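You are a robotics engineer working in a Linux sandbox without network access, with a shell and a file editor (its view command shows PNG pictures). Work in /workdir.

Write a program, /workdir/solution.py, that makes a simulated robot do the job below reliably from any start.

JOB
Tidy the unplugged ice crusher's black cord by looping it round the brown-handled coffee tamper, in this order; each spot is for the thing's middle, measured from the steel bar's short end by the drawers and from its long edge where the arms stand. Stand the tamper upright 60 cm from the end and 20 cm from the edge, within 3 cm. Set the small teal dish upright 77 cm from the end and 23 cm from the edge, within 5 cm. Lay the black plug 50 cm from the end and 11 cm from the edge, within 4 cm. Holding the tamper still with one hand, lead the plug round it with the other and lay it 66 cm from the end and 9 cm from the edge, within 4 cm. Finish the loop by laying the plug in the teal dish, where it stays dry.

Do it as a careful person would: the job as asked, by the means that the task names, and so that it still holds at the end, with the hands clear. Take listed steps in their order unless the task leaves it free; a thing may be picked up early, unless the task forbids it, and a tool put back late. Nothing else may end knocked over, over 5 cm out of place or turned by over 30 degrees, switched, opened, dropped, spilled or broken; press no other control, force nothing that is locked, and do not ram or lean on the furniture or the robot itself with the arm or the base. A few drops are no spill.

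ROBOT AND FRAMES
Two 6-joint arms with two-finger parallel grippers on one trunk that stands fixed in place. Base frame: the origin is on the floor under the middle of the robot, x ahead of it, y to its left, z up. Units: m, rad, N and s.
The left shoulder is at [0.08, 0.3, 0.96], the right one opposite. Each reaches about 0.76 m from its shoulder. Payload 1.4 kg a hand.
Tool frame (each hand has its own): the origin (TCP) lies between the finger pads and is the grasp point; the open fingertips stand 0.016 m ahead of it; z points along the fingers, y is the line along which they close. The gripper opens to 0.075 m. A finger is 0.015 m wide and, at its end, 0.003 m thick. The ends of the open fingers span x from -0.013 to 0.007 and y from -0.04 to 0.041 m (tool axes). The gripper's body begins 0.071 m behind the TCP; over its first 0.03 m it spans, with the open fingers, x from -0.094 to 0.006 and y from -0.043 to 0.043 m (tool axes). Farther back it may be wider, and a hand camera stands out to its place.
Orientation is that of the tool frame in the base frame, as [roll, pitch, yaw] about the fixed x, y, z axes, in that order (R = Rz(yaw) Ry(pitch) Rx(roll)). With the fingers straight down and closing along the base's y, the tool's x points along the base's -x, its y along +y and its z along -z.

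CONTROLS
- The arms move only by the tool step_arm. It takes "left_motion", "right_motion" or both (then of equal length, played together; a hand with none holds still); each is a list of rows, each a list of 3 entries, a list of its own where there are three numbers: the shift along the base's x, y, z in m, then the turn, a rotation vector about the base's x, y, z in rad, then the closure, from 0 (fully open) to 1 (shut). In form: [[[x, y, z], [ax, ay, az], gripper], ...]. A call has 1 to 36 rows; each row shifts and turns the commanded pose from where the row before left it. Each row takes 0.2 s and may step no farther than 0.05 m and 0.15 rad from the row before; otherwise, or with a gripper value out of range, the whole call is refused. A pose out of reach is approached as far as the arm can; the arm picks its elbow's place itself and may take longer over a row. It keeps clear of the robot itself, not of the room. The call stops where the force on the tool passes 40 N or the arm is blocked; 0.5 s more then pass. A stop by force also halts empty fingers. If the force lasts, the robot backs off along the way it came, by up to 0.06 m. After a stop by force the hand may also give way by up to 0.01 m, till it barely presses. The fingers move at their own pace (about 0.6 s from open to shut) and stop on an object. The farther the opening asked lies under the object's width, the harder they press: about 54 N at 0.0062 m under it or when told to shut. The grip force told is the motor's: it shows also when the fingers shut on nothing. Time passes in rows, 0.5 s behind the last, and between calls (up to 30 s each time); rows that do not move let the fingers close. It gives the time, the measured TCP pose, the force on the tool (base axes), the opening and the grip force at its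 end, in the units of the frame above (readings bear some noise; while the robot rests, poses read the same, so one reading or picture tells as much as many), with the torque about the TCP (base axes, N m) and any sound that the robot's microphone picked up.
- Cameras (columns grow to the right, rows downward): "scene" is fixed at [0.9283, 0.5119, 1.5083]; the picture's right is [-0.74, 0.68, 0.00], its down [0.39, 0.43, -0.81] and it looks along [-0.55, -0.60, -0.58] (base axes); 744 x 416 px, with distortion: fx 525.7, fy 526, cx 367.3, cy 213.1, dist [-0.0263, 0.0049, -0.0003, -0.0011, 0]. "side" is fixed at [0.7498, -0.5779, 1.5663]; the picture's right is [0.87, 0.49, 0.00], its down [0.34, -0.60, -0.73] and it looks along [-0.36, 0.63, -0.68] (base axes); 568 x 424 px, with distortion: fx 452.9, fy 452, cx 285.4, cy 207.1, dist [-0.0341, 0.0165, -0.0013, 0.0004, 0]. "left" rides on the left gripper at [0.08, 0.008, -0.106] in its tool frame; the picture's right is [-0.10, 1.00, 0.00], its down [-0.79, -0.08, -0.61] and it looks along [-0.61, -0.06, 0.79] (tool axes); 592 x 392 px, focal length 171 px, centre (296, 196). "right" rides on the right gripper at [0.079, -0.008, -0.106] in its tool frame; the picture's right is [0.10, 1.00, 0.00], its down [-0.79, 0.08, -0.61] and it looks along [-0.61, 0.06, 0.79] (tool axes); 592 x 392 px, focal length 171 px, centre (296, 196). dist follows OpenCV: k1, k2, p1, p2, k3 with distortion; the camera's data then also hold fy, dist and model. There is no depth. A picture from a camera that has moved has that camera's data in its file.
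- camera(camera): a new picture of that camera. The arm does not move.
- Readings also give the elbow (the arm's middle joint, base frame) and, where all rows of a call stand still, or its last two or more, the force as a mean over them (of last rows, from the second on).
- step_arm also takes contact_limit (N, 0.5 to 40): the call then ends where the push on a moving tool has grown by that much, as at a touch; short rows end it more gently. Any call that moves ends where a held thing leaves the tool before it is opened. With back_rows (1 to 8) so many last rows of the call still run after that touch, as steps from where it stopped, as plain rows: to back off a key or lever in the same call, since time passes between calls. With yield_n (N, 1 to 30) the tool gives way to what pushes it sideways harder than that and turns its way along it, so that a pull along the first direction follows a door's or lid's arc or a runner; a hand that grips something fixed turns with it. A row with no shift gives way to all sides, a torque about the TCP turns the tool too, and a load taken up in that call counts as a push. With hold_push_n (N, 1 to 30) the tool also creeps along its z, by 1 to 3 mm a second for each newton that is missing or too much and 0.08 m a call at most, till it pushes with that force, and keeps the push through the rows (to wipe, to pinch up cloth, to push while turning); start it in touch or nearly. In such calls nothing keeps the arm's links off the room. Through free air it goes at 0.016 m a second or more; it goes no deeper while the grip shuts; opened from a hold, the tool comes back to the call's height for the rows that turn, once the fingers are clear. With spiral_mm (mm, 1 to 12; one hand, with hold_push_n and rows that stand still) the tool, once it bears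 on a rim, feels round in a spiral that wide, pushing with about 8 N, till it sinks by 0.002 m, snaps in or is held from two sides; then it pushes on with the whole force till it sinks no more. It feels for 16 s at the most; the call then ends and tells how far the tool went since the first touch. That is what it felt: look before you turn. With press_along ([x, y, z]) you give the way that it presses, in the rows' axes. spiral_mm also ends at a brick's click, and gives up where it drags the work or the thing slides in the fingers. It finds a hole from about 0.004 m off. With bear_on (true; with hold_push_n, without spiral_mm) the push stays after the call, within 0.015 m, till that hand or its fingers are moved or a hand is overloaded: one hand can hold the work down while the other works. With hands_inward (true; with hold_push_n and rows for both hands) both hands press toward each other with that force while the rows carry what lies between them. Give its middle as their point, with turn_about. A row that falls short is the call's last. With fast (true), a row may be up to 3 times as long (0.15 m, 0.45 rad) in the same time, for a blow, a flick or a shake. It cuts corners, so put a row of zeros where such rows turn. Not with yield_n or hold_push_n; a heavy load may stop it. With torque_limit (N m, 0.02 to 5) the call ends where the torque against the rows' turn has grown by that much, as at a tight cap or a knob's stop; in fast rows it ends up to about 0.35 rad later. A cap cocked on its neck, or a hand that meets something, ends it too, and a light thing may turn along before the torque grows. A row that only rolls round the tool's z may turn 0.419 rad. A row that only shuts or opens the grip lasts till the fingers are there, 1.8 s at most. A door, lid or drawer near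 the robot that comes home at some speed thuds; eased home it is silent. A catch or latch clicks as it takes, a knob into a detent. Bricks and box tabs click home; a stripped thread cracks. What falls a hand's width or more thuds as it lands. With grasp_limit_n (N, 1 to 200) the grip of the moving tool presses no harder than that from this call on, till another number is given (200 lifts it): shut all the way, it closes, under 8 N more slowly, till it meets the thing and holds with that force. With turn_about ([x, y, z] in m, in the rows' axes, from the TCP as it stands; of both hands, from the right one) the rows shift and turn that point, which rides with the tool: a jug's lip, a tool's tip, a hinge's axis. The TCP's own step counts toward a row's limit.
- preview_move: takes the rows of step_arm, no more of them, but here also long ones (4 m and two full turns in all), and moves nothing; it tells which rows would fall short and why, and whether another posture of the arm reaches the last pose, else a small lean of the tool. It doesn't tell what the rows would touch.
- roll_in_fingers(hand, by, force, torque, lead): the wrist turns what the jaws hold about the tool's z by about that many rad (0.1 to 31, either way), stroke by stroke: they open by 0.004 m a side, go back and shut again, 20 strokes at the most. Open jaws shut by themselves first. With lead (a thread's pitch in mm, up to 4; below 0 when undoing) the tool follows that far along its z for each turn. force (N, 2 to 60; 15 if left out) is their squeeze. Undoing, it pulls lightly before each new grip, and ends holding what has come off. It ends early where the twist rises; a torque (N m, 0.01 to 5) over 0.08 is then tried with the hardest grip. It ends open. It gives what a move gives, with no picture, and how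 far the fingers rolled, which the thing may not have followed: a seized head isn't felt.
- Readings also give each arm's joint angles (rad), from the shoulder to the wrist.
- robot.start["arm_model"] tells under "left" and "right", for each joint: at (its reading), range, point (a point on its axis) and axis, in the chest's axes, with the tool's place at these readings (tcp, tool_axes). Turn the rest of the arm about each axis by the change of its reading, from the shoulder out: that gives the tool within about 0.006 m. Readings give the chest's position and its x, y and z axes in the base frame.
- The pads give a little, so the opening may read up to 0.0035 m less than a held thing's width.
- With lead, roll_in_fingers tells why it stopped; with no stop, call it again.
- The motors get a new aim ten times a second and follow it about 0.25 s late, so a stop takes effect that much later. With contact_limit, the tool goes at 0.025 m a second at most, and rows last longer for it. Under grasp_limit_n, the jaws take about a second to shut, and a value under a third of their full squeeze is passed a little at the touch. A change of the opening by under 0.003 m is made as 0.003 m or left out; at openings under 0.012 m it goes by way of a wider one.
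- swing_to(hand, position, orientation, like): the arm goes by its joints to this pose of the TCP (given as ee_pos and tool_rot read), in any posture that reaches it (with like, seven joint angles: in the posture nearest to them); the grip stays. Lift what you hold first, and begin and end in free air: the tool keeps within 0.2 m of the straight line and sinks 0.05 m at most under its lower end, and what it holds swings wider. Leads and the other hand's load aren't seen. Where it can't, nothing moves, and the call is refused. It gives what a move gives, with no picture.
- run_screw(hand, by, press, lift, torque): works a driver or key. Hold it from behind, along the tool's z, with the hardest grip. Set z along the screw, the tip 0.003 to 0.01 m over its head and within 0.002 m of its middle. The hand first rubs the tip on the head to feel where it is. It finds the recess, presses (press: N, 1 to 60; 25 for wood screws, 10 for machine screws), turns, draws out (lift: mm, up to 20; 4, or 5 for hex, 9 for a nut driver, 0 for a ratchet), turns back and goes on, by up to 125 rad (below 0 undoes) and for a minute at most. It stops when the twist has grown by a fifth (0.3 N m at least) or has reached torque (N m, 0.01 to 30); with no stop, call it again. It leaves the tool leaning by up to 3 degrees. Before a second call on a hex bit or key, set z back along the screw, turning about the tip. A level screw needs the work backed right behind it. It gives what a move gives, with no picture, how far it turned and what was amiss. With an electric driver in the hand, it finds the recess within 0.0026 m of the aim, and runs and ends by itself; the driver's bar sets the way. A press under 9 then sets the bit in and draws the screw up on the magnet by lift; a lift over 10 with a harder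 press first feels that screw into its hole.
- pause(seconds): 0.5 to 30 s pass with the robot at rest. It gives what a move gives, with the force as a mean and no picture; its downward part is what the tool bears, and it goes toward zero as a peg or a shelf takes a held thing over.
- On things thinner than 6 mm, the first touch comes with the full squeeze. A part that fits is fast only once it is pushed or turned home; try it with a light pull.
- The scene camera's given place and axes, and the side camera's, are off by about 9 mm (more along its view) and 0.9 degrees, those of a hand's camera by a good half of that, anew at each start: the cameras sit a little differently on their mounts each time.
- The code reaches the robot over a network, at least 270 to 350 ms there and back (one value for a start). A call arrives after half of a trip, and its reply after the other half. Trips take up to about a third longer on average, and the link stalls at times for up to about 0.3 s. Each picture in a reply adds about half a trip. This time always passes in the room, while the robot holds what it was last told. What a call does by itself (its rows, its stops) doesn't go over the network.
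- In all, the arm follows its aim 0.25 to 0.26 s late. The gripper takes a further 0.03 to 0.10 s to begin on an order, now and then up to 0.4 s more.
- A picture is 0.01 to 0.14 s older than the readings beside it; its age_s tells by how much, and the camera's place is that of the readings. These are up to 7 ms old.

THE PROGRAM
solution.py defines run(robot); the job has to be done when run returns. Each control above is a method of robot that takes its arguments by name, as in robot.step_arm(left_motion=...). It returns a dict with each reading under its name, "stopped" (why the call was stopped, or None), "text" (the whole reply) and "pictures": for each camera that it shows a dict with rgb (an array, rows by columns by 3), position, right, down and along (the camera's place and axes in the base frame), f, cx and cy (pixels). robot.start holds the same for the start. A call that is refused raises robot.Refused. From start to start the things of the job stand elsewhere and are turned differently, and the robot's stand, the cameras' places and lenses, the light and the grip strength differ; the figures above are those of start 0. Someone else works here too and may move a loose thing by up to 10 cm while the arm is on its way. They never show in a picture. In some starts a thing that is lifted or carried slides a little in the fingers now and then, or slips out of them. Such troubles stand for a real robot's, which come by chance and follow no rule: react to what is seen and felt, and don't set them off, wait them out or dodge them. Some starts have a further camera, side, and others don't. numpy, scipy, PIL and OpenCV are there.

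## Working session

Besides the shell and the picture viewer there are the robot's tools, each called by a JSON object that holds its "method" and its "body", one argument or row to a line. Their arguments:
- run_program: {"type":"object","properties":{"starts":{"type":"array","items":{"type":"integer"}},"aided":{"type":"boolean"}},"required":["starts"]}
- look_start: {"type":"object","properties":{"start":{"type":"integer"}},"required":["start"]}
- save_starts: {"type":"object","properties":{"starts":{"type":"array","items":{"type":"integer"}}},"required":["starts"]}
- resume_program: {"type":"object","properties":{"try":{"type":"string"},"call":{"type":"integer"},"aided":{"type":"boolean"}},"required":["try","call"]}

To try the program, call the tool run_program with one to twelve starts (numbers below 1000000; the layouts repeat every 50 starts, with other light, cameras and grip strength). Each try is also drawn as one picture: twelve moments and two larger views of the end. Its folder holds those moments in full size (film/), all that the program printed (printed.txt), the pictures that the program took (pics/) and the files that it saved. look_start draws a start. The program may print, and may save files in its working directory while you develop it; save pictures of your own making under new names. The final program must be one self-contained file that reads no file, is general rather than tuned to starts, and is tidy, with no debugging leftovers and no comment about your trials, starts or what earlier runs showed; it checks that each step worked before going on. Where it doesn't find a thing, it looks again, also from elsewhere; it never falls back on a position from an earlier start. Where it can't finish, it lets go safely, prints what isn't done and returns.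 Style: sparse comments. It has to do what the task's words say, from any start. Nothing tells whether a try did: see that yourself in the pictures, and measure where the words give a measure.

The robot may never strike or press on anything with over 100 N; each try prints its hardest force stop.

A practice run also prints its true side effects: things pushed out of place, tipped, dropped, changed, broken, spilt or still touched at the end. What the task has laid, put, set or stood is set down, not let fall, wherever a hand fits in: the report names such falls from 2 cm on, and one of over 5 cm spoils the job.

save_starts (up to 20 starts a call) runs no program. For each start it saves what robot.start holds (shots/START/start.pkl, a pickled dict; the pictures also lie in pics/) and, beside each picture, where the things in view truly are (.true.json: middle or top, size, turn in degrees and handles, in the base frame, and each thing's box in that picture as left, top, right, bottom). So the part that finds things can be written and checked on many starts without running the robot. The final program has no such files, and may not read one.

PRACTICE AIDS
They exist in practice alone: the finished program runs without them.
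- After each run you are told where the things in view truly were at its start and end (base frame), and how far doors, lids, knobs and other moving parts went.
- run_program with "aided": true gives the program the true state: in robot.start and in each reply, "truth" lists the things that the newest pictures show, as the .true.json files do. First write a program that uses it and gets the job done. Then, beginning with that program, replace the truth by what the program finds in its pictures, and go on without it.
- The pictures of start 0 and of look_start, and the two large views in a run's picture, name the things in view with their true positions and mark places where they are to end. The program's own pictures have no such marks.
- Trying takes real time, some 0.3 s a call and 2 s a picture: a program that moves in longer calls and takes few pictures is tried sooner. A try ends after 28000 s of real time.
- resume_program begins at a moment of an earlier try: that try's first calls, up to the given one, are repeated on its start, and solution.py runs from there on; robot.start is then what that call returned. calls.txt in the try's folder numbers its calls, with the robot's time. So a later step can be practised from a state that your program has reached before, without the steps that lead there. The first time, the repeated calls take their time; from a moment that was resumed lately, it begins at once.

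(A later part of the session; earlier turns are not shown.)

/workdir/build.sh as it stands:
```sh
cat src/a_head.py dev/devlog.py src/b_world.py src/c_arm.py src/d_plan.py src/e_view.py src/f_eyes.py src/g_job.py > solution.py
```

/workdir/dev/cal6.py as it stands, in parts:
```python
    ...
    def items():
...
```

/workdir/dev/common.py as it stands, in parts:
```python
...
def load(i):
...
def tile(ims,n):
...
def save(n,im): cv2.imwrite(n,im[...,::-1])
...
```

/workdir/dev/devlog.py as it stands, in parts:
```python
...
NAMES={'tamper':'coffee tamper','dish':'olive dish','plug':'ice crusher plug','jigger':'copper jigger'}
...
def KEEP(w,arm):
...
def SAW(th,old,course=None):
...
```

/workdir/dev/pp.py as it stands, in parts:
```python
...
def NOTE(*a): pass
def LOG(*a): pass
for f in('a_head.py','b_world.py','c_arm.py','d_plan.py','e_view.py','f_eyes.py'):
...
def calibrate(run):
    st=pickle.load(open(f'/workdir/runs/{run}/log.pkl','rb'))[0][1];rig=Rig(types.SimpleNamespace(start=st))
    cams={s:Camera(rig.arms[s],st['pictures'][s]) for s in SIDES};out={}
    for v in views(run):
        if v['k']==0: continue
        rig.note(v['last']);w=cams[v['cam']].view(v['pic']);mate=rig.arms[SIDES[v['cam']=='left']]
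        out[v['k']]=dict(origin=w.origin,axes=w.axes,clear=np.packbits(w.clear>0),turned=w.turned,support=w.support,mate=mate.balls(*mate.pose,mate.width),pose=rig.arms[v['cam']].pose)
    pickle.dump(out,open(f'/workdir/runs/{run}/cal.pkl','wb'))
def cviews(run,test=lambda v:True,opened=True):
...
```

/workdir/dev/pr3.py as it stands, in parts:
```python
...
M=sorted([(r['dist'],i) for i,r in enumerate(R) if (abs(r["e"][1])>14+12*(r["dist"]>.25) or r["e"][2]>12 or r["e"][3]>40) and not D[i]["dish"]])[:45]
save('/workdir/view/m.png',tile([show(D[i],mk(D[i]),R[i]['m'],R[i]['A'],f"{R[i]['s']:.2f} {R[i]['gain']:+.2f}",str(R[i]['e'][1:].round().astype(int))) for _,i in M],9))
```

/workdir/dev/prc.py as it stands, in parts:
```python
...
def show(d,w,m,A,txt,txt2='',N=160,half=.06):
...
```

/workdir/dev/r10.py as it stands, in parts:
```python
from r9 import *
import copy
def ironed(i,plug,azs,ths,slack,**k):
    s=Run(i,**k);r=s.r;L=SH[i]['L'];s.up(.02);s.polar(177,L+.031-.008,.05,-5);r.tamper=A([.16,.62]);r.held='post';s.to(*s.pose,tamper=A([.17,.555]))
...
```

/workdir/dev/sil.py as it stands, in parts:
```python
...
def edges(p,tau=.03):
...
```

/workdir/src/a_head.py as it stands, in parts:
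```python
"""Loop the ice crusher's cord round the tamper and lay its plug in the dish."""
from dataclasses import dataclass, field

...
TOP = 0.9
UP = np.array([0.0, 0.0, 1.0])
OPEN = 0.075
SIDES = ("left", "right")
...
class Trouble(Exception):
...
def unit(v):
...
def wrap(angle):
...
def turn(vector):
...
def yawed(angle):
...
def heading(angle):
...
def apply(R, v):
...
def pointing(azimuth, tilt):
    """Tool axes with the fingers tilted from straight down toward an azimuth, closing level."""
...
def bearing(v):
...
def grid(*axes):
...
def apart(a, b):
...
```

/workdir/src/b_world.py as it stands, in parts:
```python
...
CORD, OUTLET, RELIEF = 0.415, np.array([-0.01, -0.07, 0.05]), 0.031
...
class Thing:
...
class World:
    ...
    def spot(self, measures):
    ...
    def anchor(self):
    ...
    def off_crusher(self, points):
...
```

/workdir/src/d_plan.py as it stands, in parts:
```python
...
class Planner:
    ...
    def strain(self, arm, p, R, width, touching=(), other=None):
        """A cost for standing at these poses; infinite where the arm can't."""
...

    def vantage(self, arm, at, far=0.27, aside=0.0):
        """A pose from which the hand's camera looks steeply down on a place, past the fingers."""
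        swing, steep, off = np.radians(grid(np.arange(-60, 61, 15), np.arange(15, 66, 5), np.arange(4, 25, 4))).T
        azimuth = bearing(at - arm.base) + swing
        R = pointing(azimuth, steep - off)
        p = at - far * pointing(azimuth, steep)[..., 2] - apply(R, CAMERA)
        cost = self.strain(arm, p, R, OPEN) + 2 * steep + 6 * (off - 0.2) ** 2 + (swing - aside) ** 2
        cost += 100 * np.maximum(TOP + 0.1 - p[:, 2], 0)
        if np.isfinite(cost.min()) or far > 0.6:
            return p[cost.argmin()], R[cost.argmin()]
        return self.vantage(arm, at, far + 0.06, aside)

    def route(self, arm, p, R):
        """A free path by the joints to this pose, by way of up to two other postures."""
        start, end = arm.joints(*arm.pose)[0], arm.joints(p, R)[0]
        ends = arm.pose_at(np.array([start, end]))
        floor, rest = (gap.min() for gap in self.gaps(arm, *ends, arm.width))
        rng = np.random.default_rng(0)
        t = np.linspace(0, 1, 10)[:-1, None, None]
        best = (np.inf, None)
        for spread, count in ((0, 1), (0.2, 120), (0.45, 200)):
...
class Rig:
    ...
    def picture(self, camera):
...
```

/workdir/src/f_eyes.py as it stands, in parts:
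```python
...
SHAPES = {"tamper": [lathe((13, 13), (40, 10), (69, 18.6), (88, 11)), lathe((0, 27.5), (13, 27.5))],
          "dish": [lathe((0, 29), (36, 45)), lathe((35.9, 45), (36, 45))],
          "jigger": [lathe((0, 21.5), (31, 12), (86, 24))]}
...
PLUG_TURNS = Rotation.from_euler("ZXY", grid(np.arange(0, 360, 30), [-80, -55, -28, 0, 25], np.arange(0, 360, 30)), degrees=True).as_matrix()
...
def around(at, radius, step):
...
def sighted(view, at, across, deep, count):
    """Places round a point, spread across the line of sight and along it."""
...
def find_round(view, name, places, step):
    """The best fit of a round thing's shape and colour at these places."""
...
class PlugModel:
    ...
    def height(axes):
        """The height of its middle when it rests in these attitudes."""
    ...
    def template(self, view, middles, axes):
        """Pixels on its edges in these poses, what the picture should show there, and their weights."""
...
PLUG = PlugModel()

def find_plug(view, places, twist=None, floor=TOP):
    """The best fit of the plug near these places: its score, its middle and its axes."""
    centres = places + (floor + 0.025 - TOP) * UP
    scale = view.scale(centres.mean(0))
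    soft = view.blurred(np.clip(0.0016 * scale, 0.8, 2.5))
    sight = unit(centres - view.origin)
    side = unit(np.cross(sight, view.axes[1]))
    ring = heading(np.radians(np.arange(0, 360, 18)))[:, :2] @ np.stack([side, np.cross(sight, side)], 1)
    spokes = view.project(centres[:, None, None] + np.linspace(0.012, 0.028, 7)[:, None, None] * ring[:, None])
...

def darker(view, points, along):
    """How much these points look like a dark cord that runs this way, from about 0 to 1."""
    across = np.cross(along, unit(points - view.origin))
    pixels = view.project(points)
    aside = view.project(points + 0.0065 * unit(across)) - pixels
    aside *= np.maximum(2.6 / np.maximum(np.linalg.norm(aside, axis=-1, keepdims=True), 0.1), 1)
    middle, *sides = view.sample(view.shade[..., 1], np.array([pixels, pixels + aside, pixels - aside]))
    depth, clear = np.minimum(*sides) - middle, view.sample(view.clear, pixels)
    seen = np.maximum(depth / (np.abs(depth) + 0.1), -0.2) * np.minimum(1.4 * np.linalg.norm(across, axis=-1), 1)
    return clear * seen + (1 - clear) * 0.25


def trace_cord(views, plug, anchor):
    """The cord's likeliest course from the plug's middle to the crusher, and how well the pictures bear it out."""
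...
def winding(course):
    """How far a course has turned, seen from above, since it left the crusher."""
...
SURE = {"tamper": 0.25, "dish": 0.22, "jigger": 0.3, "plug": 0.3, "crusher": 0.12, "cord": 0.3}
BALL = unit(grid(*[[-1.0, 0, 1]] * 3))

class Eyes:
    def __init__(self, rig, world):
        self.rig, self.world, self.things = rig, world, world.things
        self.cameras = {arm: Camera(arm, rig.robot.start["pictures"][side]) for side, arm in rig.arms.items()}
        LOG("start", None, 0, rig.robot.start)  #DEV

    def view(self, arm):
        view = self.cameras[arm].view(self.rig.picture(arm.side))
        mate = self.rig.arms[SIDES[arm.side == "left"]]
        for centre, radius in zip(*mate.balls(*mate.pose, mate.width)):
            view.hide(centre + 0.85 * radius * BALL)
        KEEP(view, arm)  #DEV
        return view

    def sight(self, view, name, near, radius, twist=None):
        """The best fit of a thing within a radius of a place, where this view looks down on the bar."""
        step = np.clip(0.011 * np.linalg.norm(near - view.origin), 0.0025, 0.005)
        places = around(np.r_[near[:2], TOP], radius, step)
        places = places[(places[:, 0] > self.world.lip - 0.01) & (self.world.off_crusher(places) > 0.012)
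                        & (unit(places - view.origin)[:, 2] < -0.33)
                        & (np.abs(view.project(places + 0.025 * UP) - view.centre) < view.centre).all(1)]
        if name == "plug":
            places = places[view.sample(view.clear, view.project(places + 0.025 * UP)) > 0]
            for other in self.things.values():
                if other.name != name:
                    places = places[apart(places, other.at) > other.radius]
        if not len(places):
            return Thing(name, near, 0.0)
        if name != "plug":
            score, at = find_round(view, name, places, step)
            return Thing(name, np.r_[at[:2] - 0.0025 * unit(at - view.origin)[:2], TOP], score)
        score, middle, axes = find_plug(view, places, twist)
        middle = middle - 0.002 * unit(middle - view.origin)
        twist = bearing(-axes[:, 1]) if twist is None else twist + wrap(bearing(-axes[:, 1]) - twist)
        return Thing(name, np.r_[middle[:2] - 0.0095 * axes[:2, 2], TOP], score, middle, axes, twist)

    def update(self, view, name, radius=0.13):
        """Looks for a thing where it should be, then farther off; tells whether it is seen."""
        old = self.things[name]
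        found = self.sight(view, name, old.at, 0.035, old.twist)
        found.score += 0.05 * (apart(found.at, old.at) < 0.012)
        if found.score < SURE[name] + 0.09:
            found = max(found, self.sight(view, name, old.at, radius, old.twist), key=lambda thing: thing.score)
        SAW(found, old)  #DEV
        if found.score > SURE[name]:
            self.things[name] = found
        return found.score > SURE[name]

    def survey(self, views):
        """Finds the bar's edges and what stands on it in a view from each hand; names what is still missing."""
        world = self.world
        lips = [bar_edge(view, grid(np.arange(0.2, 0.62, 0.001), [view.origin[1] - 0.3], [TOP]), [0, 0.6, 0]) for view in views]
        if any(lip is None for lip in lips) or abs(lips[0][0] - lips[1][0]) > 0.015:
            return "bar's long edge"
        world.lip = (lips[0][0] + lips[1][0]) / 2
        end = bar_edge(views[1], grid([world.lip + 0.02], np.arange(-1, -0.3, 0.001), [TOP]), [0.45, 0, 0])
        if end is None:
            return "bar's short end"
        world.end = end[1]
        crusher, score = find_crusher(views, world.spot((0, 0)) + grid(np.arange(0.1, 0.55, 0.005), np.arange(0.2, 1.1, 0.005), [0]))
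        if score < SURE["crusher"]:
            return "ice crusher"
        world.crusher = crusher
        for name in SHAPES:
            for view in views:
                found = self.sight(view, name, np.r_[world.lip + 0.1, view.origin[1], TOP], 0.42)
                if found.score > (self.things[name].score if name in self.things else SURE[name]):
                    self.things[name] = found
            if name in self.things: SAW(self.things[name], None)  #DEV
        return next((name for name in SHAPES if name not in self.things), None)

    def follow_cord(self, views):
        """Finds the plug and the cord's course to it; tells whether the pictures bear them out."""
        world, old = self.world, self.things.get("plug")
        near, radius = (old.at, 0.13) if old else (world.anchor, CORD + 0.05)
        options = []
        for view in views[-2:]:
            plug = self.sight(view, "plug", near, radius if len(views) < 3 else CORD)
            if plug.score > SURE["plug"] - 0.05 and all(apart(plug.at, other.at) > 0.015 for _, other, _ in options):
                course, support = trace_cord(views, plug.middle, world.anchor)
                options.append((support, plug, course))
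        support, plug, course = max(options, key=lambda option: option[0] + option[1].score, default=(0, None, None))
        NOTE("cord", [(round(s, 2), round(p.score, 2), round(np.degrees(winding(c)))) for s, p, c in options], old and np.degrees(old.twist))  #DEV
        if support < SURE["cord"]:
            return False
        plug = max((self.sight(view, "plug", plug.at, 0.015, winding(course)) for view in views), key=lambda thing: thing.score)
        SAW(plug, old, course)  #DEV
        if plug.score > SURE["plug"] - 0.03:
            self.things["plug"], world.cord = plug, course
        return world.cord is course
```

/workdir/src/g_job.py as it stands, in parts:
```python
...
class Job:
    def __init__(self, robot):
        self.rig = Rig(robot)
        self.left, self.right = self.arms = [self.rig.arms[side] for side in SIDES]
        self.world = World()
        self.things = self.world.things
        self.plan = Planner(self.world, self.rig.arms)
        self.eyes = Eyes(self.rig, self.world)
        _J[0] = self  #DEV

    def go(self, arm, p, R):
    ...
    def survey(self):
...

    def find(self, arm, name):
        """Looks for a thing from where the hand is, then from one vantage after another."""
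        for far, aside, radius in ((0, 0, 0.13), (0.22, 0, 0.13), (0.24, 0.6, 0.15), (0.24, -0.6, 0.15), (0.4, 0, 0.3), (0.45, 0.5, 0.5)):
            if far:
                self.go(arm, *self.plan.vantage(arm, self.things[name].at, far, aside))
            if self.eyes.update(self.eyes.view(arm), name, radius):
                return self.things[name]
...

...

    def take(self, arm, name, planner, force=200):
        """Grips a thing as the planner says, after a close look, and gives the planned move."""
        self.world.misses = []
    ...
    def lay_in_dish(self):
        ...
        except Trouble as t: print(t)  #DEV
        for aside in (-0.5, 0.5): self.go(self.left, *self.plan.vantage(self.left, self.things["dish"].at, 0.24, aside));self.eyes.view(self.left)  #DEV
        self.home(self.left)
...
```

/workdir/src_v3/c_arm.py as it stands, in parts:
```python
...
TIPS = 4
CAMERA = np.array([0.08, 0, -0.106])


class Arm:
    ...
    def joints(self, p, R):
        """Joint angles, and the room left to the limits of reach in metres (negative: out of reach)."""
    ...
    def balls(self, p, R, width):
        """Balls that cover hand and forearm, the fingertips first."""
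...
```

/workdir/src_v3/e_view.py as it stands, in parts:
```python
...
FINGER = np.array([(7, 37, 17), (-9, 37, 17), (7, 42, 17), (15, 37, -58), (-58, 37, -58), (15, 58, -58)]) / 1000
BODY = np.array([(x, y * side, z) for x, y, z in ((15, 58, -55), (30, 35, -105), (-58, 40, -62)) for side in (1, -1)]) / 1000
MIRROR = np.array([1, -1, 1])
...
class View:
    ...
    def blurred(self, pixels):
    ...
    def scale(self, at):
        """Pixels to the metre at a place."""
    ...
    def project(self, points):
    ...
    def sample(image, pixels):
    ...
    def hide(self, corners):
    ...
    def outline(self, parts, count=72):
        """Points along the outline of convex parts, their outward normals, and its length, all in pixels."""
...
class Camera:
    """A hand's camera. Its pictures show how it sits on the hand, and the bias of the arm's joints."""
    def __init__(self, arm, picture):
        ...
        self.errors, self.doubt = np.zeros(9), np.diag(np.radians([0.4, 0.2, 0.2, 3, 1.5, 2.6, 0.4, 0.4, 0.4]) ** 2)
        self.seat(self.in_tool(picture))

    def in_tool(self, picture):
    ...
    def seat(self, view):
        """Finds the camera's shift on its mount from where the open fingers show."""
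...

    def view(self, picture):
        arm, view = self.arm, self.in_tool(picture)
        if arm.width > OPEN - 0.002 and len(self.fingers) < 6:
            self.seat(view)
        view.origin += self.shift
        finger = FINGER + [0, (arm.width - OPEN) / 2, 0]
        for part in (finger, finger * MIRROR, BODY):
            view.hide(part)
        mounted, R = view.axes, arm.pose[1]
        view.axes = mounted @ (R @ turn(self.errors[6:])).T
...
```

{"method": "run_program", "body": {
  "starts": [110,120],
  "aided": true
}}

```text
start 110: the program ran to its end; ended at 468 s after 257 calls; force stops 0; side effects: none; picture: runs/023_start110/film.png
truly, at the start (base frame, m): coffee tamper middle [0.483, 0.141, 0.944], turned -159.0 degrees; steel bar top top [0.78, 0.45, 0.9], turned -90.0 degrees; olive dish middle [0.548, 0.298, 0.918], turned -54.0 degrees; ice crusher plug middle [0.675, -0.264, 0.921], turned -111.0 degrees; copper jigger middle [0.5, -0.4, 0.943], turned 90.0 degrees; ice crusher cord middle [0.617, -0.153, 0.915]; fork middle [0.504, -0.513, 0.696], turned -108.0 degrees; juice carton middle [0.512, 0.328, 0.596], turned -89.0 degrees; juice carton middle [0.515, 0.238, 0.596], turned -92.0 degrees; spoon drawer middle [0.623, -0.4, 0.722], slid to 0.0 (shut 0.0, open 0.46); juice carton middle [0.512, 0.121, 0.596], turned -93.0 degrees; ice maker flap middle [0.391, 0.665, 0.671], turned to -0.0 degrees (shut 0.0, open 95.0)
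truly, at the end (base frame, m): coffee tamper middle [0.605, -0.092, 0.944], turned 169.0 degrees; steel bar top top [0.78, 0.45, 0.9], turned -90.0 degrees; olive dish middle [0.641, 0.089, 0.918], turned -47.0 degrees; ice crusher plug middle [0.64, 0.089, 0.925], turned -46.0 degrees; copper jigger middle [0.5, -0.4, 0.943], turned 90.0 degrees; ice crusher cord middle [0.621, -0.086, 0.941]; lid middle [0.515, 0.238, 0.711], turned -92.0 degrees
truly, parts that move: spoon drawer slides from 0 (shut) to 460 (open) mm: 0 at the start, 0 to 0 on the way, 0 at the end; ice maker flap turns from 0 (shut) to 95 (open) degrees: -0 at the start, -0 to -0 on the way, -0 at the end; ice crusher hopper drawer slides from 0 (shut) to 170 (open) mm: 0 at the start, 0 to 0 on the way, 0 at the end
start [280 426] th 155 true [270 429  21]
hand0 [ 79 759] th 46 true [ 78 755  21]
bend [ 93 605] th -72 true [ 89 603  18]
wrap 150.0 0.092
S3 [106 497] th -57 true [105 497  18]
wrap 102.0
S4 [ 96 677] th -51 true [ 86 672  18]
the plug is not to be seen where it can be taken
S5 [228 782] th -53 true [235 782  25] tamper [200 601] dish [236 782]

start 120: the program ran to its end; ended at 132 s after 68 calls; force stops 0; side effects: none; picture: runs/023_start120/film.png
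truly, at the start (base frame, m): coffee tamper middle [0.502, -0.124, 0.944], turned 15.0 degrees; steel bar top top [0.78, 0.4, 0.9], turned -90.0 degrees; olive dish middle [0.583, 0.275, 0.918], turned 88.0 degrees; ice crusher plug middle [0.642, -0.34, 0.921], turned -46.0 degrees; copper jigger middle [0.5, -0.45, 0.943], turned 90.0 degrees; ice crusher cord middle [0.599, -0.274, 0.913]; spoon drawer middle [0.623, -0.45, 0.722], slid to 0.0 (shut 0.0, open 0.46); ice maker flap middle [0.391, 0.615, 0.671], turned to -0.0 degrees (shut 0.0, open 95.0)
truly, at the end (base frame, m): coffee tamper middle [0.628, 0.113, 0.944], turned 14.0 degrees; steel bar top top [0.78, 0.4, 0.9], turned -90.0 degrees; olive dish middle [0.583, 0.275, 0.918], turned 88.0 degrees; ice crusher plug middle [0.531, -0.032, 0.916], turned -107.0 degrees; copper jigger middle [0.5, -0.45, 0.943], turned 90.0 degrees; ice crusher cord middle [0.614, -0.079, 0.927]; lid middle [0.512, 0.278, 0.711], turned -89.0 degrees
truly, parts that move: spoon drawer slides from 0 (shut) to 460 (open) mm: 0 at the start, 0 to 0 on the way, 0 at the end; ice maker flap turns from 0 (shut) to 95 (open) degrees: -0 at the start, -0 to -0 on the way, -0 at the end; ice crusher hopper drawer slides from 0 (shut) to 170 (open) mm: 0 at the start, 0 to 0 on the way, 0 at the end; ice crusher switch turns from 0 (shut) to 44 (open) degrees: -0 at the start, -0 to -0 on the way, -0 at the end
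start [250 394] th 230 true [237 403  21]
hand0 [278 906] th -123 true [126 711  16]
Not done: the right hand can't move the plug
```

```bash
cd /workdir && export OMP_NUM_THREADS=1 && cat > dev/saw.py <<'E'
# saw.py RUN KSPEC [ncol]: hand pictures with what the program found in them
from pp import *
run=sys.argv[1];L=pickle.load(open(f'/workdir/runs/{run}/log.pkl','rb'));C=pickle.load(open(f'/workdir/runs/{run}/cal.pkl','rb'))
ks=[k for p in sys.argv[2].split(',') for k in (range(int(p.split('-')[0]),int(p.split('-')[1])+1) if '-' in p else [int(p)%len(L)]) if k<len(L)]
ims=[];sc=float(os.environ.get('SC',.85))
for k in ks:
    cam,pic=next(iter(L[k][1]['pictures'].items()))
    im=(255*(pic['rgb']/255.)**.7).astype(np.uint8)
    if k in C:
        c=C[k];w=View(dict(pic,position=c['origin'],right=c['axes'][0],down=c['axes'][1],along=c['axes'][2]));im=cv2.resize(im,None,fx=sc,fy=sc,interpolation=cv2.INTER_CUBIC);txt=''
        dot=lambda q,col:cv2.circle(im,tuple(np.round(((q+.5)*sc-.5)*16).astype(int)),12,col,-1,cv2.LINE_AA,4)
        for s in c['saw']:
            txt+=f" {s['name']} {s['score']:.2f}"
            if s['score']<=0.05: continue
            if s['name']=='plug':
                for q,g in zip(*[a[0] for a in PLUG.template(w,s['middle'][None],s['axes'][None])]):
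                    if abs(g).sum()>0: dot(q,(0,255,0))
            else:
                for parts in SHAPES[s['name']]:
                    for q in w.outline([p+s['at'] for p in parts],24)[0]: dot(q,(0,255,255))
            if s['course'] is not None:
                for q in w.project(s['course']): dot(q,(255,0,255))
        im=im[::-1,::-1].copy()
    else:
        if os.environ.get('NOSCENE'): continue
        txt='';im=cv2.resize(im[60:360,130:583] if cam=='scene' else im,(int(592*sc),int(392*sc)))
    cv2.putText(im,f"{k} {cam} {L[k][0]}{txt}",(3,14),0,.5,(255,255,0),1);ims.append(im)
save('/workdir/view/m.png',tile(ims,int(sys.argv[3]) if len(sys.argv)>3 else 3))
E
cat > dev/n.sh <<'E'
grep -v "^  step\|^   lag" /workdir/runs/$1/notes.txt | cut -c1-170
E
sh dev/n.sh 023_start120; python3 dev/saw.py 023_start120 10-19
```

```text
saw 2 tamper 0.5 [ 96 616] was None  err [-2. -1.]
saw 2 dish 0.46 [ 181 1015] was None  err [ 2. -1.]
saw 2 jigger 0.53 [ 97 289] was None  err [ 1. -2.]
== start
cord [(np.float64(0.67), np.float64(0.47), 220)] None
saw 4 plug 0.46 [250 394] was None 230 err [13. -7.]
start [250 394] th 230 true [237 403  21]
== park
plan tamper left 0.001 tilt 46.0 y [0.669 0.743 0.   ]
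saw 6 tamper 0.44 [101 619] was [ 96 616]  err [3. 2.]
saw 9 tamper 0.41 [226 857] was [224 860]  err [3. 3.]
== hand0
twists [230. 220. 150. 160. 170. 170. 200. 200.] lean [ 0.  0. 31. 34. 34. 34.  0.  0.] 72.969
twists [230. 220. 150. 160. 170. 170. 200. 200.] lean [ 0.  0. 31. 34. 34. 34.  0.  0.] 72.969
plan plug right 72.969 tilt 44.0 y [0.401 0.675 0.619]
saw 10 plug 0.42 [243 404] was [250 394] 225 err [6. 3.]
saw 13 plug 0.36 [126 713] was [116 709] 163 err [-0.  4.]
cord [] 162.635
cord [(np.float64(0.52), np.float64(0.28), -132), (np.float64(0.52), np.float64(0.27), 124)] 162.635
saw 16 plug 0.28 [278 906] was [126 713] -123 err [151. 197.]
hand0 [278 906] th -123 true [126 711  16]
way fails
way fails
way fails
== hand1
way fails
way fails
way fails
```

View /workdir/view/m.png

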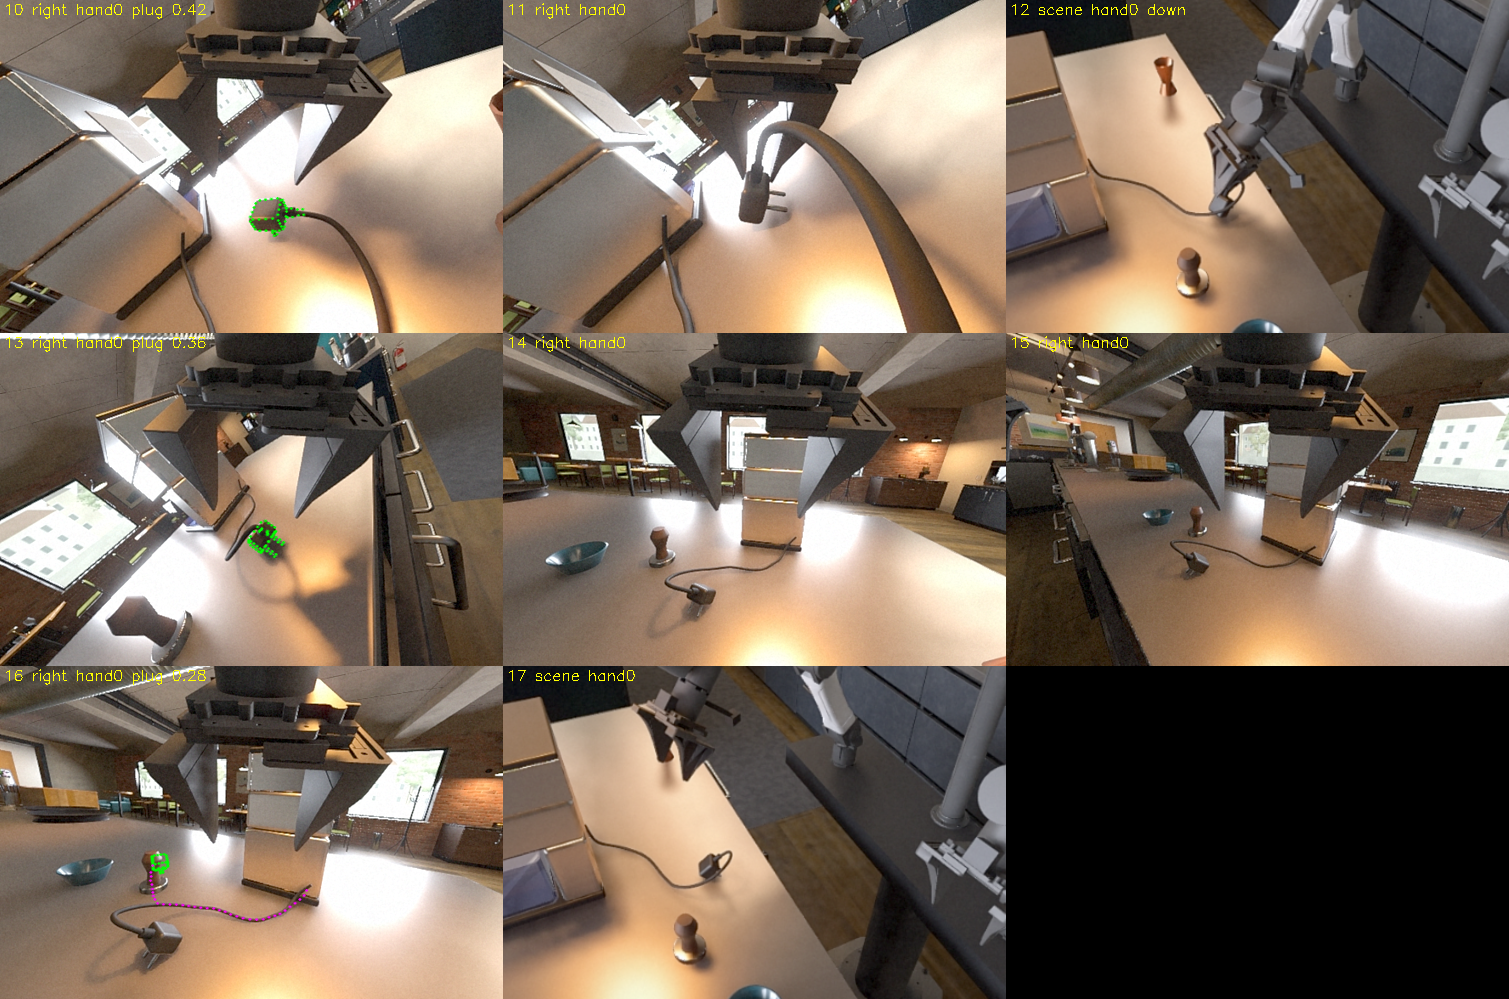

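```bash
cd /workdir && export OMP_NUM_THREADS=1 && cat > dev/q8.py <<'E'
from prc import *
ims=[]
for v in cviews('023_start120',lambda v:v['k'] in(3,4,13,14,15,16)):
    w=v['w'];t=v['T'][NAMES['plug']];at=np.r_[t['centre'][:2],TOP];d=dict(t=t,run=v['run'],k=v['k'])
    for rad in(.01,.13):
        s,m,A=find_plug(w,around(at,rad,.004));ims.append(show(d,w,m,A,f'{s:.2f}',str(((m-.0095*A[:,2]-t['centre'])*1000).round()),300,.07))
    u=w.project(np.array(t['centre']));h=int(.07*w.scale(at));e=cv2.getRectSubPix(np.linalg.norm(w.edges[...,:2],axis=2),(2*h,2*h),tuple(u))
    ims.append(cv2.resize((np.clip(e,0,1)*255).astype(np.uint8),(300,300),interpolation=0)[::-1,::-1])
save('view/m.png',tile(ims,6))
E
python3 dev/q8.py
```

```text
(no output)
```

View /workdir/view/m.png

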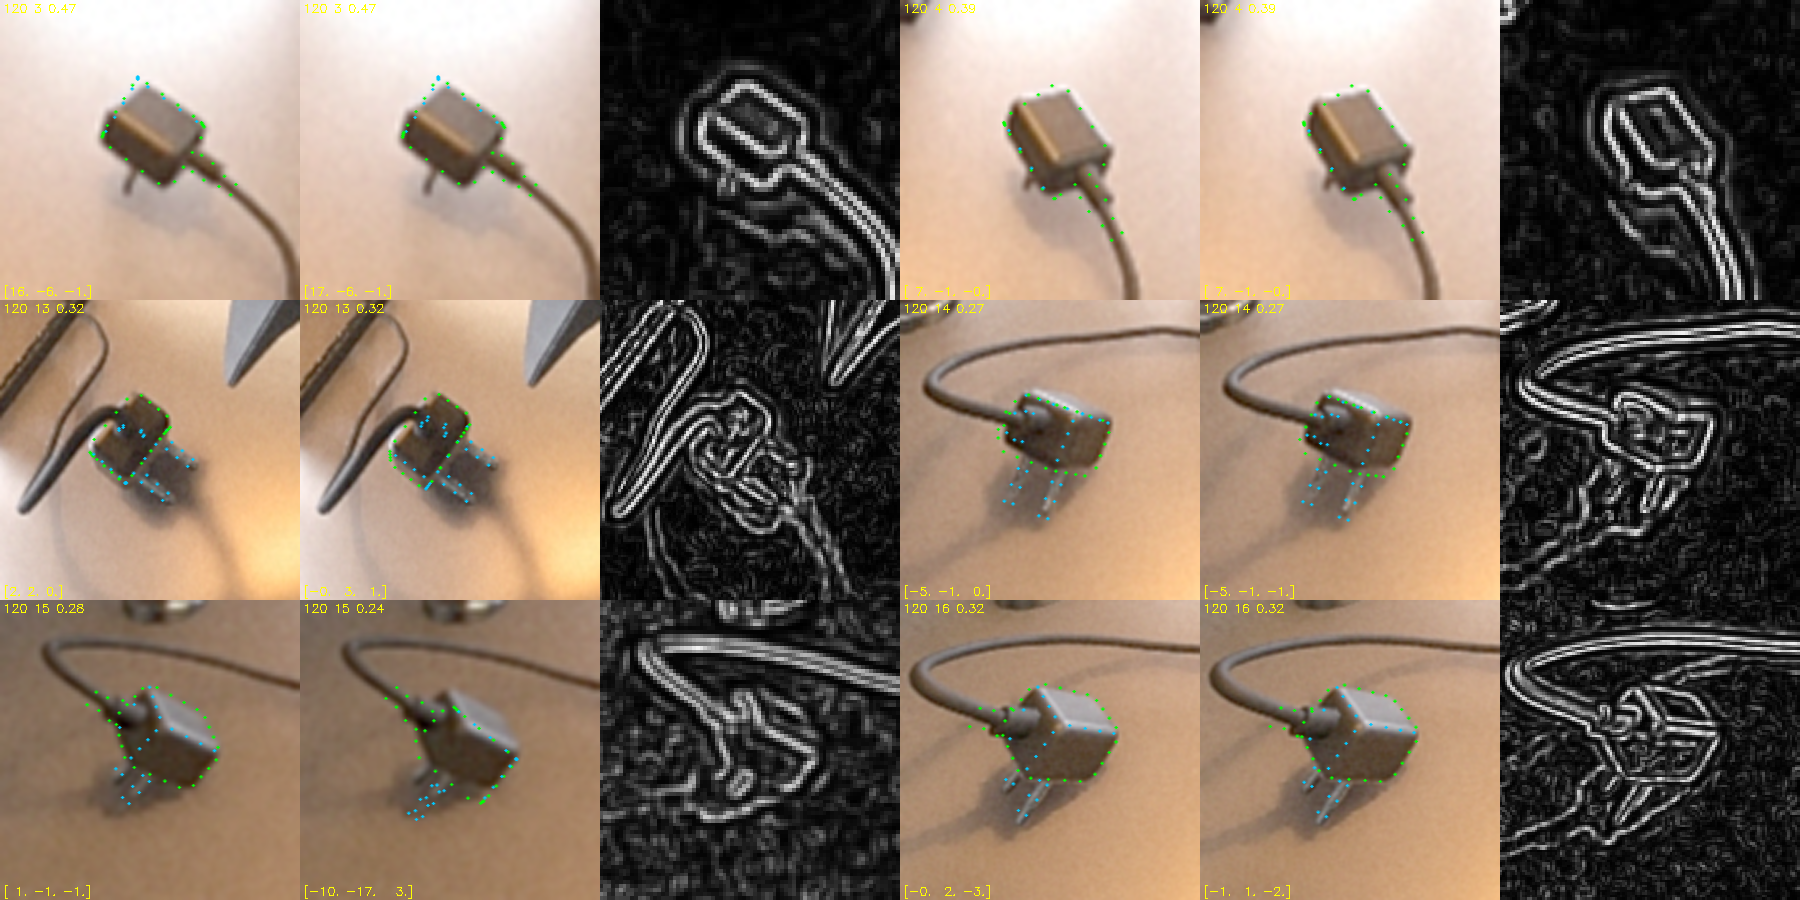

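```bash
cd /workdir && export OMP_NUM_THREADS=1 && python3 - <<'E'
s=open('src/f_eyes.py').read()
a=s.index('def find_plug(');b=s.index('def darker(')
s=s[:a]+'''def blobs(view, edges, centres):
    """How much the picture shows a dark spot of the plug's size at these points."""
    sight = unit(centres - view.origin)
    side = unit(np.cross(sight, view.axes[1]))
    ring = heading(np.radians(np.arange(0, 360, 18)))[:, :2] @ np.stack([side, np.cross(sight, side)], 1)
    spokes = view.project(centres[:, None, None] + np.linspace(0.012, 0.028, 7)[:, None, None] * ring[:, None])
    uphill = (view.sample(edges, spokes)[..., 2:] * unit(spokes[:, -1:] - spokes[:, :1])).sum(-1).max(1)
    return np.sqrt(np.maximum(uphill, 0)).mean(1)


def rough_poses(view, edges, centre):
    """For each of the plug's attitudes, its best middle near the line of sight to a point, and the fit there."""
    pixels, features = PLUG.template(view, np.tile(centre, (len(PLUG_TURNS), 1)), PLUG_TURNS)
    rays = sighted(view, centre, 0.009, 0, 7)[::3] - view.origin
    stretch = np.clip((TOP + PLUG.height(PLUG_TURNS)[:, None] - view.origin[2]) / np.minimum(rays[:, 2], -0.01), 0.7, 1.5)
    pixels = view.project(view.origin + rays)[:, None] + (pixels - view.project(centre))[:, None] / stretch[..., None, None]
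    fits = np.einsum("hsnk,hnk->hs", view.sample(edges, pixels), features)
    pick = fits.argmax(1)
    return view.origin + stretch[np.arange(len(pick)), pick, None] * rays[pick], fits.max(1)


def find_plug(views, places, twist=None):
    """The best fit of the plug near these places in all views together: its score, its middle and its axes."""
    centres = places + 0.025 * UP
    soft = [view.blurred(np.clip(0.0016 * view.scale(centres.mean(0)), 0.8, 2.5)) for view in views]
    sharp = [view.blurred(0.5) for view in views]

    def pooled(values, middles):
        shown = sum(view.sample(view.clear, view.project(middles)) for view in views)
        return sum(values) / np.maximum(shown, min(len(views), 1.25))

    def likely(middles, axes):
        gap = (middles[:, 2] - PLUG.height(axes) - TOP) / 0.003
        odds = -0.022 * np.log1p(gap ** 2) - 0.004 * np.minimum(gap, 0) ** 2 + 0.05 * (np.minimum(axes[:, 2, 2], 0.7) - 0.7)
        return odds if twist is None else odds - 0.012 * np.minimum(wrap(bearing(-axes[..., 1]) - twist) ** 2 / 0.3, 4)

    def score(middles, axes, fields):
        templates = [PLUG.template(view, middles, axes) for view in views]
        fits = [(view.sample(edges, pixels) * features).sum((1, 2)) for view, edges, (pixels, features) in zip(views, fields, templates)]
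        return pooled(fits, middles) + likely(middles, axes)

    spots = pooled([blobs(view, edges, centres) for view, edges in zip(views, soft)], centres)
    sight = unit(centres - views[-1].origin) * np.linalg.norm(centres.mean(0) - views[-1].origin)
    options, best = [], spots.max()
    while len(options) < 4 * len(views) and spots.max() >= 0.7 * best:
        k = spots.argmax()
        spots[np.linalg.norm(sight - sight[k], axis=1) < 0.016] = -1
        for view, edges in zip(views, soft):
            middles, fits = rough_poses(view, edges, centres[k])
            order = np.argsort(-fits - likely(middles, PLUG_TURNS))[:40]
            options.append((middles[order], PLUG_TURNS[order]))
    middles, axes = map(np.concatenate, zip(*options))
    scores, rng = score(middles, axes, soft), np.random.default_rng(0)
    for keep, spread, fields in ((32, 1.0, soft), (20, 0.7, soft), (10, 0.5, sharp), (4, 0.25, sharp)):
        order = np.argsort(-scores)[:keep]
        middles, axes = middles[order], axes[order]
        for _ in range(5):
            steps = spread * rng.normal(size=(keep, 30, 7)) * (rng.random((keep, 30, 7)) < 0.5) * (np.arange(30) > 0)[:, None]
            deeper = 0.04 * steps[..., 3:4] * (middles - views[rng.integers(len(views))].origin)[:, None]
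            tried = (middles[:, None] + 0.0015 * steps[..., :3] + deeper).reshape(-1, 3)
            turned = (turn(0.15 * steps[..., 4:]) @ axes[:, None]).reshape(-1, 3, 3)
            fits = score(tried, turned, fields)
            pick = fits.reshape(keep, 30).argmax(1) + 30 * np.arange(keep)
            scores, middles, axes = fits[pick], tried[pick], turned[pick]
    return scores.max(), middles[scores.argmax()], axes[scores.argmax()]


'''+s[b:]
a=s.index('class Eyes:');b=s.index('    def survey(self, views)')
s=s[:a]+'''class Eyes:
    def __init__(self, rig, plan):
        self.rig, self.plan, self.world, self.things = rig, plan, plan.world, plan.world.things
        self.cameras = {arm: Camera(arm, rig.robot.start["pictures"][side]) for side, arm in rig.arms.items()}
        LOG("start", None, 0, rig.robot.start)  #DEV

    def view(self, arm):
        view = self.cameras[arm].view(self.rig.picture(arm.side))
        mate = self.rig.arms[SIDES[arm.side == "left"]]
        for centre, radius in zip(*mate.balls(*mate.pose, mate.width)):
            view.hide(centre + 0.85 * radius * BALL)
        KEEP(view, arm)  #DEV
        return view

    def without(self, view, names):
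        view = copy.copy(view)
        view.clear = view.clear.copy()
        for name in self.things.keys() & names:
            for part in sum(SHAPES[name], []):
                view.hide(part + self.things[name].at)
        return view

    def vantage(self, arm, points, far, had=()):
        """A pose from which the hand's camera looks steeply down on these points, apart from the views it has had."""
        at, camera = points.mean(0), self.cameras[arm]
        swing, steep, tilt, roll = np.radians(grid(np.arange(-80, 81, 20), np.arange(8, 66, 8), np.arange(10, 61, 10), np.arange(-100, 101, 20))).T
        lens = at - far * pointing(bearing(at - arm.base) + swing, steep)[..., 2]
        R = pointing(bearing(lens - arm.base), tilt) @ yawed(roll)
        p = lens - apply(R, camera.blank.origin)
        seen = camera.blank.sample(camera.blank.clear, camera.blank.project((points - p[:, None]) @ R)).mean(1)
        cost = self.plan.strain(arm, p, R, OPEN) + 2 * steep + 10 * (1 - seen) + 0.12 * roll ** 2 + 60 * np.maximum(TOP + 0.11 - p[:, 2], 0)
        for view in had:
            cost += 2 * np.exp(-(np.linalg.norm(lens - view.origin, axis=1) / (0.4 * far)) ** 2)
        mate = self.rig.arms[SIDES[arm.side == "left"]]
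        centres, radii = mate.balls(*mate.pose, mate.width)
        line_of_sight = np.linspace(at, lens, 12, axis=1).reshape(-1, 3)
        cost += 60 * np.maximum(0.03 - (distance.cdist(line_of_sight, centres) - radii).min(1).reshape(-1, 12).min(1), 0)
        if cost.min() < 8 or far > 0.6:
            return p[cost.argmin()], R[cost.argmin()]
        return self.vantage(arm, points, far + 0.05, had)

    def places(self, view, near, radius):
        """Places on the bar within a radius that this view looks down on, and their spacing."""
        step = np.clip(0.011 * np.linalg.norm(near - view.origin), 0.0025, 0.005)
        places = around(np.r_[near[:2], TOP], radius, step)
        return places[(places[:, 0] > self.world.lip - 0.01) & (self.world.off_crusher(places) > 0.012)
                      & (unit(places - view.origin)[:, 2] < -0.33)
                      & (np.abs(view.project(places + 0.025 * UP) - view.centre) < view.centre).all(1)], step

    def sight(self, views, name, near, radius, twist=None):
        """The best fit of a thing within a radius of a place: of a round thing in the last view, of the plug in all."""
        view = views[-1]
        places, step = self.places(view, near, radius)
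        if name == "plug" and "dish" in self.things:
            places = places[apart(places, self.things["dish"].at) > 0.035]
        if not len(places):
            return Thing(name, near, 0.0)
        if name != "plug":
            score, at = find_round(view, name, places, step)
            return Thing(name, np.r_[at[:2] - 0.0025 * unit(at - view.origin)[:2], TOP], score)
        score, middle, axes = find_plug([self.without(view, {"tamper", "jigger"}) for view in views], places, twist)
        middle = middle - 0.002 * unit(middle - view.origin)
        twist = bearing(-axes[:, 1]) if twist is None else twist + wrap(bearing(-axes[:, 1]) - twist)
        return Thing(name, np.r_[middle[:2] - 0.0095 * axes[:2, 2], TOP], score + 0.05 * (len(views) > 1), middle, axes, twist)

    def update(self, views, name, radius):
        """Looks for a thing where it should be, then farther off; tells whether it is seen."""
        old = self.things[name]
        found = self.sight(views, name, old.at, 0.035, old.twist)
        found.score += 0.05 * (apart(found.at, old.at) < 0.014)
        if found.score < SURE[name] + 0.08:
            found = max(found, self.sight(views, name, old.at, radius, old.twist), key=lambda thing: thing.score)
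        SAW(found, old)  #DEV
        if found.score > SURE[name]:
            self.things[name] = found
        return found.score > SURE[name]

'''+s[b:]
s=s.replace("found = self.sight(view, name, np.r_[world.lip + 0.1","found = self.sight([view], name, np.r_[world.lip + 0.1")
s=s[:s.index('    def follow_cord(')]+'''    def follow_cord(self, views, radius):
        """Finds the plug and the cord's course to it; tells whether the pictures bear them out."""
        world = self.world
        if "plug" not in self.things:
            plug = self.sight(views, "plug", world.anchor, CORD + 0.05)
        elif self.update(views, "plug", radius):
            plug = self.things["plug"]
        else:
            return False
        if plug.score < SURE["plug"]:
            return False
        course, support = trace_cord([self.without(view, SHAPES) for view in views], plug.middle, world.anchor)
        twist = winding(course)
        NOTE("cord", round(support, 2), round(np.degrees(twist)), "plug", round(np.degrees(plug.twist)))  #DEV
        if support < SURE["cord"]:
            return False
        if abs(wrap(plug.twist - twist)) > 0.8:
            plug = self.sight(views, "plug", plug.at, 0.015, twist)
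        plug.twist = twist + wrap(plug.twist - twist)
        SAW(plug, None, course)  #DEV
        self.things["plug"], world.cord = plug, course
        return True
'''
open('src/f_eyes.py','w').write(s)

s=open('src/e_view.py').read()
s=s.replace('''        self.seat(self.in_tool(picture))
''','''        self.blank = self.in_tool(picture)
        self.seat(self.blank)
        self.hide_hand(self.blank)
        self.blank.clear = cv2.erode(self.blank.clear, np.ones((25, 25)), borderValue=0)
''')
s=s.replace('''    def view(self, picture):
        arm, view = self.arm, self.in_tool(picture)
        if arm.width > OPEN - 0.002 and len(self.fingers) < 6:
            self.seat(view)
        view.origin += self.shift
        finger = FINGER + [0, (arm.width - OPEN) / 2, 0]
        for part in (finger, finger * MIRROR, BODY):
            view.hide(part)
''','''    def hide_hand(self, view):
        view.origin += self.shift
        finger = FINGER + [0, (self.arm.width - OPEN) / 2, 0]
        for part in (finger, finger * MIRROR, BODY):
            view.hide(part)

    def view(self, picture):
        arm, view = self.arm, self.in_tool(picture)
        if arm.width > OPEN - 0.002 and len(self.fingers) < 6:
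            self.seat(view)
        self.hide_hand(view)
''')
open('src/e_view.py','w').write(s)
s=open('src/d_plan.py').read()
a=s.index('    def vantage(');b=s.index('    def route(')
open('src/d_plan.py','w').write(s[:a]+s[b:])
s=open('src/c_arm.py').read();open('src/c_arm.py','w').write(s.replace("CAMERA = np.array([0.08, 0, -0.106])\n",""))
s=open('src/a_head.py').read();open('src/a_head.py','w').write(s.replace("from dataclasses","import copy\nfrom dataclasses"))
s=open('src/g_job.py').read()
s=s.replace("Eyes(self.rig, self.world)","Eyes(self.rig, self.plan)")
a=s.index('    def find(self');b=s.index('    def take(self')
s=s[:a]+'''    def view_of(self, arm, points, far, had=()):
        self.go(arm, *self.eyes.vantage(arm, points, far, had))
        return self.eyes.view(arm)

    def find(self, arm, name):
        """Looks for a thing from where the hand is, then from one vantage after another."""
        views = [self.eyes.view(arm)]
        for far, radius in ((0, 0.13), (0.22, 0.13), (0.24, 0.15), (0.33, 0.2), (0.4, 0.4), (0.45, 0.5)):
            if far:
                views.append(self.view_of(arm, around(self.things[name].at, 0.3 * far, 0.03), far, views))
            if self.eyes.update(views[-2:], name, radius):
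                return self.things[name]
        raise Trouble(f"the {name} is not to be seen where it can be taken")

    def inspect(self, arm):
        """Finds the plug and traces the cord from above."""
        plug, world = self.things.get("plug"), self.world
        ends = np.array([plug.at if plug else world.spot((0.12, 0.42)), np.r_[world.anchor[:2] - [0.05, 0], TOP]])
        points = np.vstack([around(end, 0.08, 0.04) for end in np.linspace(*ends, 3)])
        views = []
        for far, radius in ((0.34, 0), (0.34, 0.13), (0.3, 0.2), (0.4, 0.4), (0.45, 0.5)):
            views.append(self.view_of(arm, points, far, views))
            if radius and self.eyes.follow_cord(views[-2:], radius):
                return
        raise Trouble("the plug and its cord were not found")

'''+s[b:]
s=s.replace('''        for aside in (-0.5, 0.5): self.go(self.left, *self.plan.vantage(self.left, self.things["dish"].at, 0.24, aside));self.eyes.view(self.left)  #DEV''','''        had = []  #DEV
        for _ in range(2): had.append(self.view_of(self.left, around(self.things["dish"].at, 0.08, 0.03), 0.24, had))  #DEV''')
open('src/g_job.py','w').write(s)
E
sed -i 's/^def LOG(\*a): pass/def LOG(*a): pass\nKEEP=SAW=LOG/' dev/pp.py
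cat > dev/q9.py <<'E'
from prc import *
for run,ks in(('023_start120',((3,4),(14,15),(15,16),(13,14))),('021_start81',((2,4),)),('021_start55',((2,4),)),('021_start74',((2,4),))):
  for kk in ks:
    V=list(cviews(run,lambda v:v['k'] in kk));t=V[-1]['T'][NAMES['plug']];at=np.r_[t['centre'][:2],TOP];t0=time.time()
    s,m,A=find_plug([v['w'] for v in V],around(at,.2,.004));print(run,kk,round(s,2),((m-.0095*A[:,2]-t['centre'])*1000).round(),round(time.time()-t0,1))
st=pickle.load(open(f'/workdir/runs/023_start120/log.pkl','rb'))[0][1];rig=Rig(types.SimpleNamespace(start=st))
W=World(.42,-.743,np.array([.74,-.15,TOP]));E=Eyes(rig,Planner(W,rig.arms));arm=rig.arms['right']
for plug in((.12,.42),(.08,.75),(.1,.58)):
    ends=np.array([W.spot(plug),np.r_[W.anchor[:2]-[.05,0],TOP]]);pts=np.vstack([around(e,.08,.04) for e in np.linspace(*ends,3)]);had=[]
    for k in range(2):
        t0=time.time();p,R=E.vantage(arm,pts,.34,had);lens=p+R@E.cameras[arm].blank.origin;had.append(types.SimpleNamespace(origin=lens));d=pts.mean(0)-lens
        print(plug,lens.round(2),'steep',np.degrees(np.arccos(-unit(d)[2])).round(),np.linalg.norm(d).round(2),np.degrees(arm.joints(p,R)[0]).round(),round(time.time()-t0,1))
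E
python3 dev/q9.py
```

```text
023_start120 (3, 4) 0.38 [ 7. -4.  1.] 1.9
023_start120 (14, 15) 0.25 [ 0.  0. -3.] 1.9
023_start120 (15, 16) 0.25 [123. 187.   5.] 1.9
023_start120 (13, 14) 0.27 [ 4.  1. -2.] 1.8
021_start81 (2, 4) 0.25 [ 48. 141.  -2.] 1.9
021_start55 (2, 4) 0.25 [ 6.  2. -1.] 1.8
021_start74 (2, 4) 0.38 [0. 0. 1.] 1.8
(0.12, 0.42) [ 0.52 -0.31  1.23] steep 16.0 0.34 [ 16.  30.  44.  68. 101. -87.] 0.1
(0.12, 0.42) [ 0.32 -0.29  1.09] steep 56.0 0.34 [-4. -0. 94. 47. 85. 15.] 0.1
(0.08, 0.75) [ 0.42 -0.25  1.16] steep 40.0 0.34 [ 20.  25.  49.  67.  98. -31.] 0.1
(0.08, 0.75) [ 0.3  -0.11  1.09] steep 56.0 0.34 [32. 10. 83. 48. 86. 15.] 0.1
(0.1, 0.58) [ 0.47 -0.26  1.21] steep 24.0 0.34 [ 22.  30.  41.  71. 101. -67.] 0.1
(0.1, 0.58) [ 0.29 -0.25  1.05] steep 64.0 0.34 [ 12. -13. 114.  29.  91.   0.] 0.1
```

```bash
cd /workdir && python3 - <<'E'
s=open('src/f_eyes.py').read()
s=s.replace("+ 2 * steep + 10 * (1 - seen)","+ 2.5 * steep ** 2 + 10 * (1 - seen)").replace("(0.4 * far)) ** 2)","(0.28 * far)) ** 2)").replace("score + 0.05 * (len(views) > 1)","score + 0.08 * (len(views) > 1)")
open('src/f_eyes.py','w').write(s)
E
OMP_NUM_THREADS=1 python3 dev/q9.py | tail -6; sh build.sh
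```

```text
(0.12, 0.42) [ 0.48 -0.33  1.21] steep 24.0 0.34 [ 15.  23.  54.  74.  99. -84.] 0.1
(0.12, 0.42) [ 0.43 -0.22  1.19] steep 32.0 0.34 [-7. 11. 74. 46. 75. 67.] 0.1
(0.08, 0.75) [ 0.42 -0.25  1.16] steep 40.0 0.34 [ 20.  25.  49.  67.  98. -31.] 0.1
(0.08, 0.75) [ 0.33 -0.11  1.13] steep 48.0 0.34 [36. 28. 49. 73. 90.  0.] 0.1
(0.1, 0.58) [ 0.47 -0.26  1.21] steep 24.0 0.34 [ 22.  30.  41.  71. 101. -67.] 0.1
(0.1, 0.58) [ 0.41 -0.31  1.16] steep 40.0 0.34 [ 17.   8.  79.  44. 104. -48.] 0.1
```

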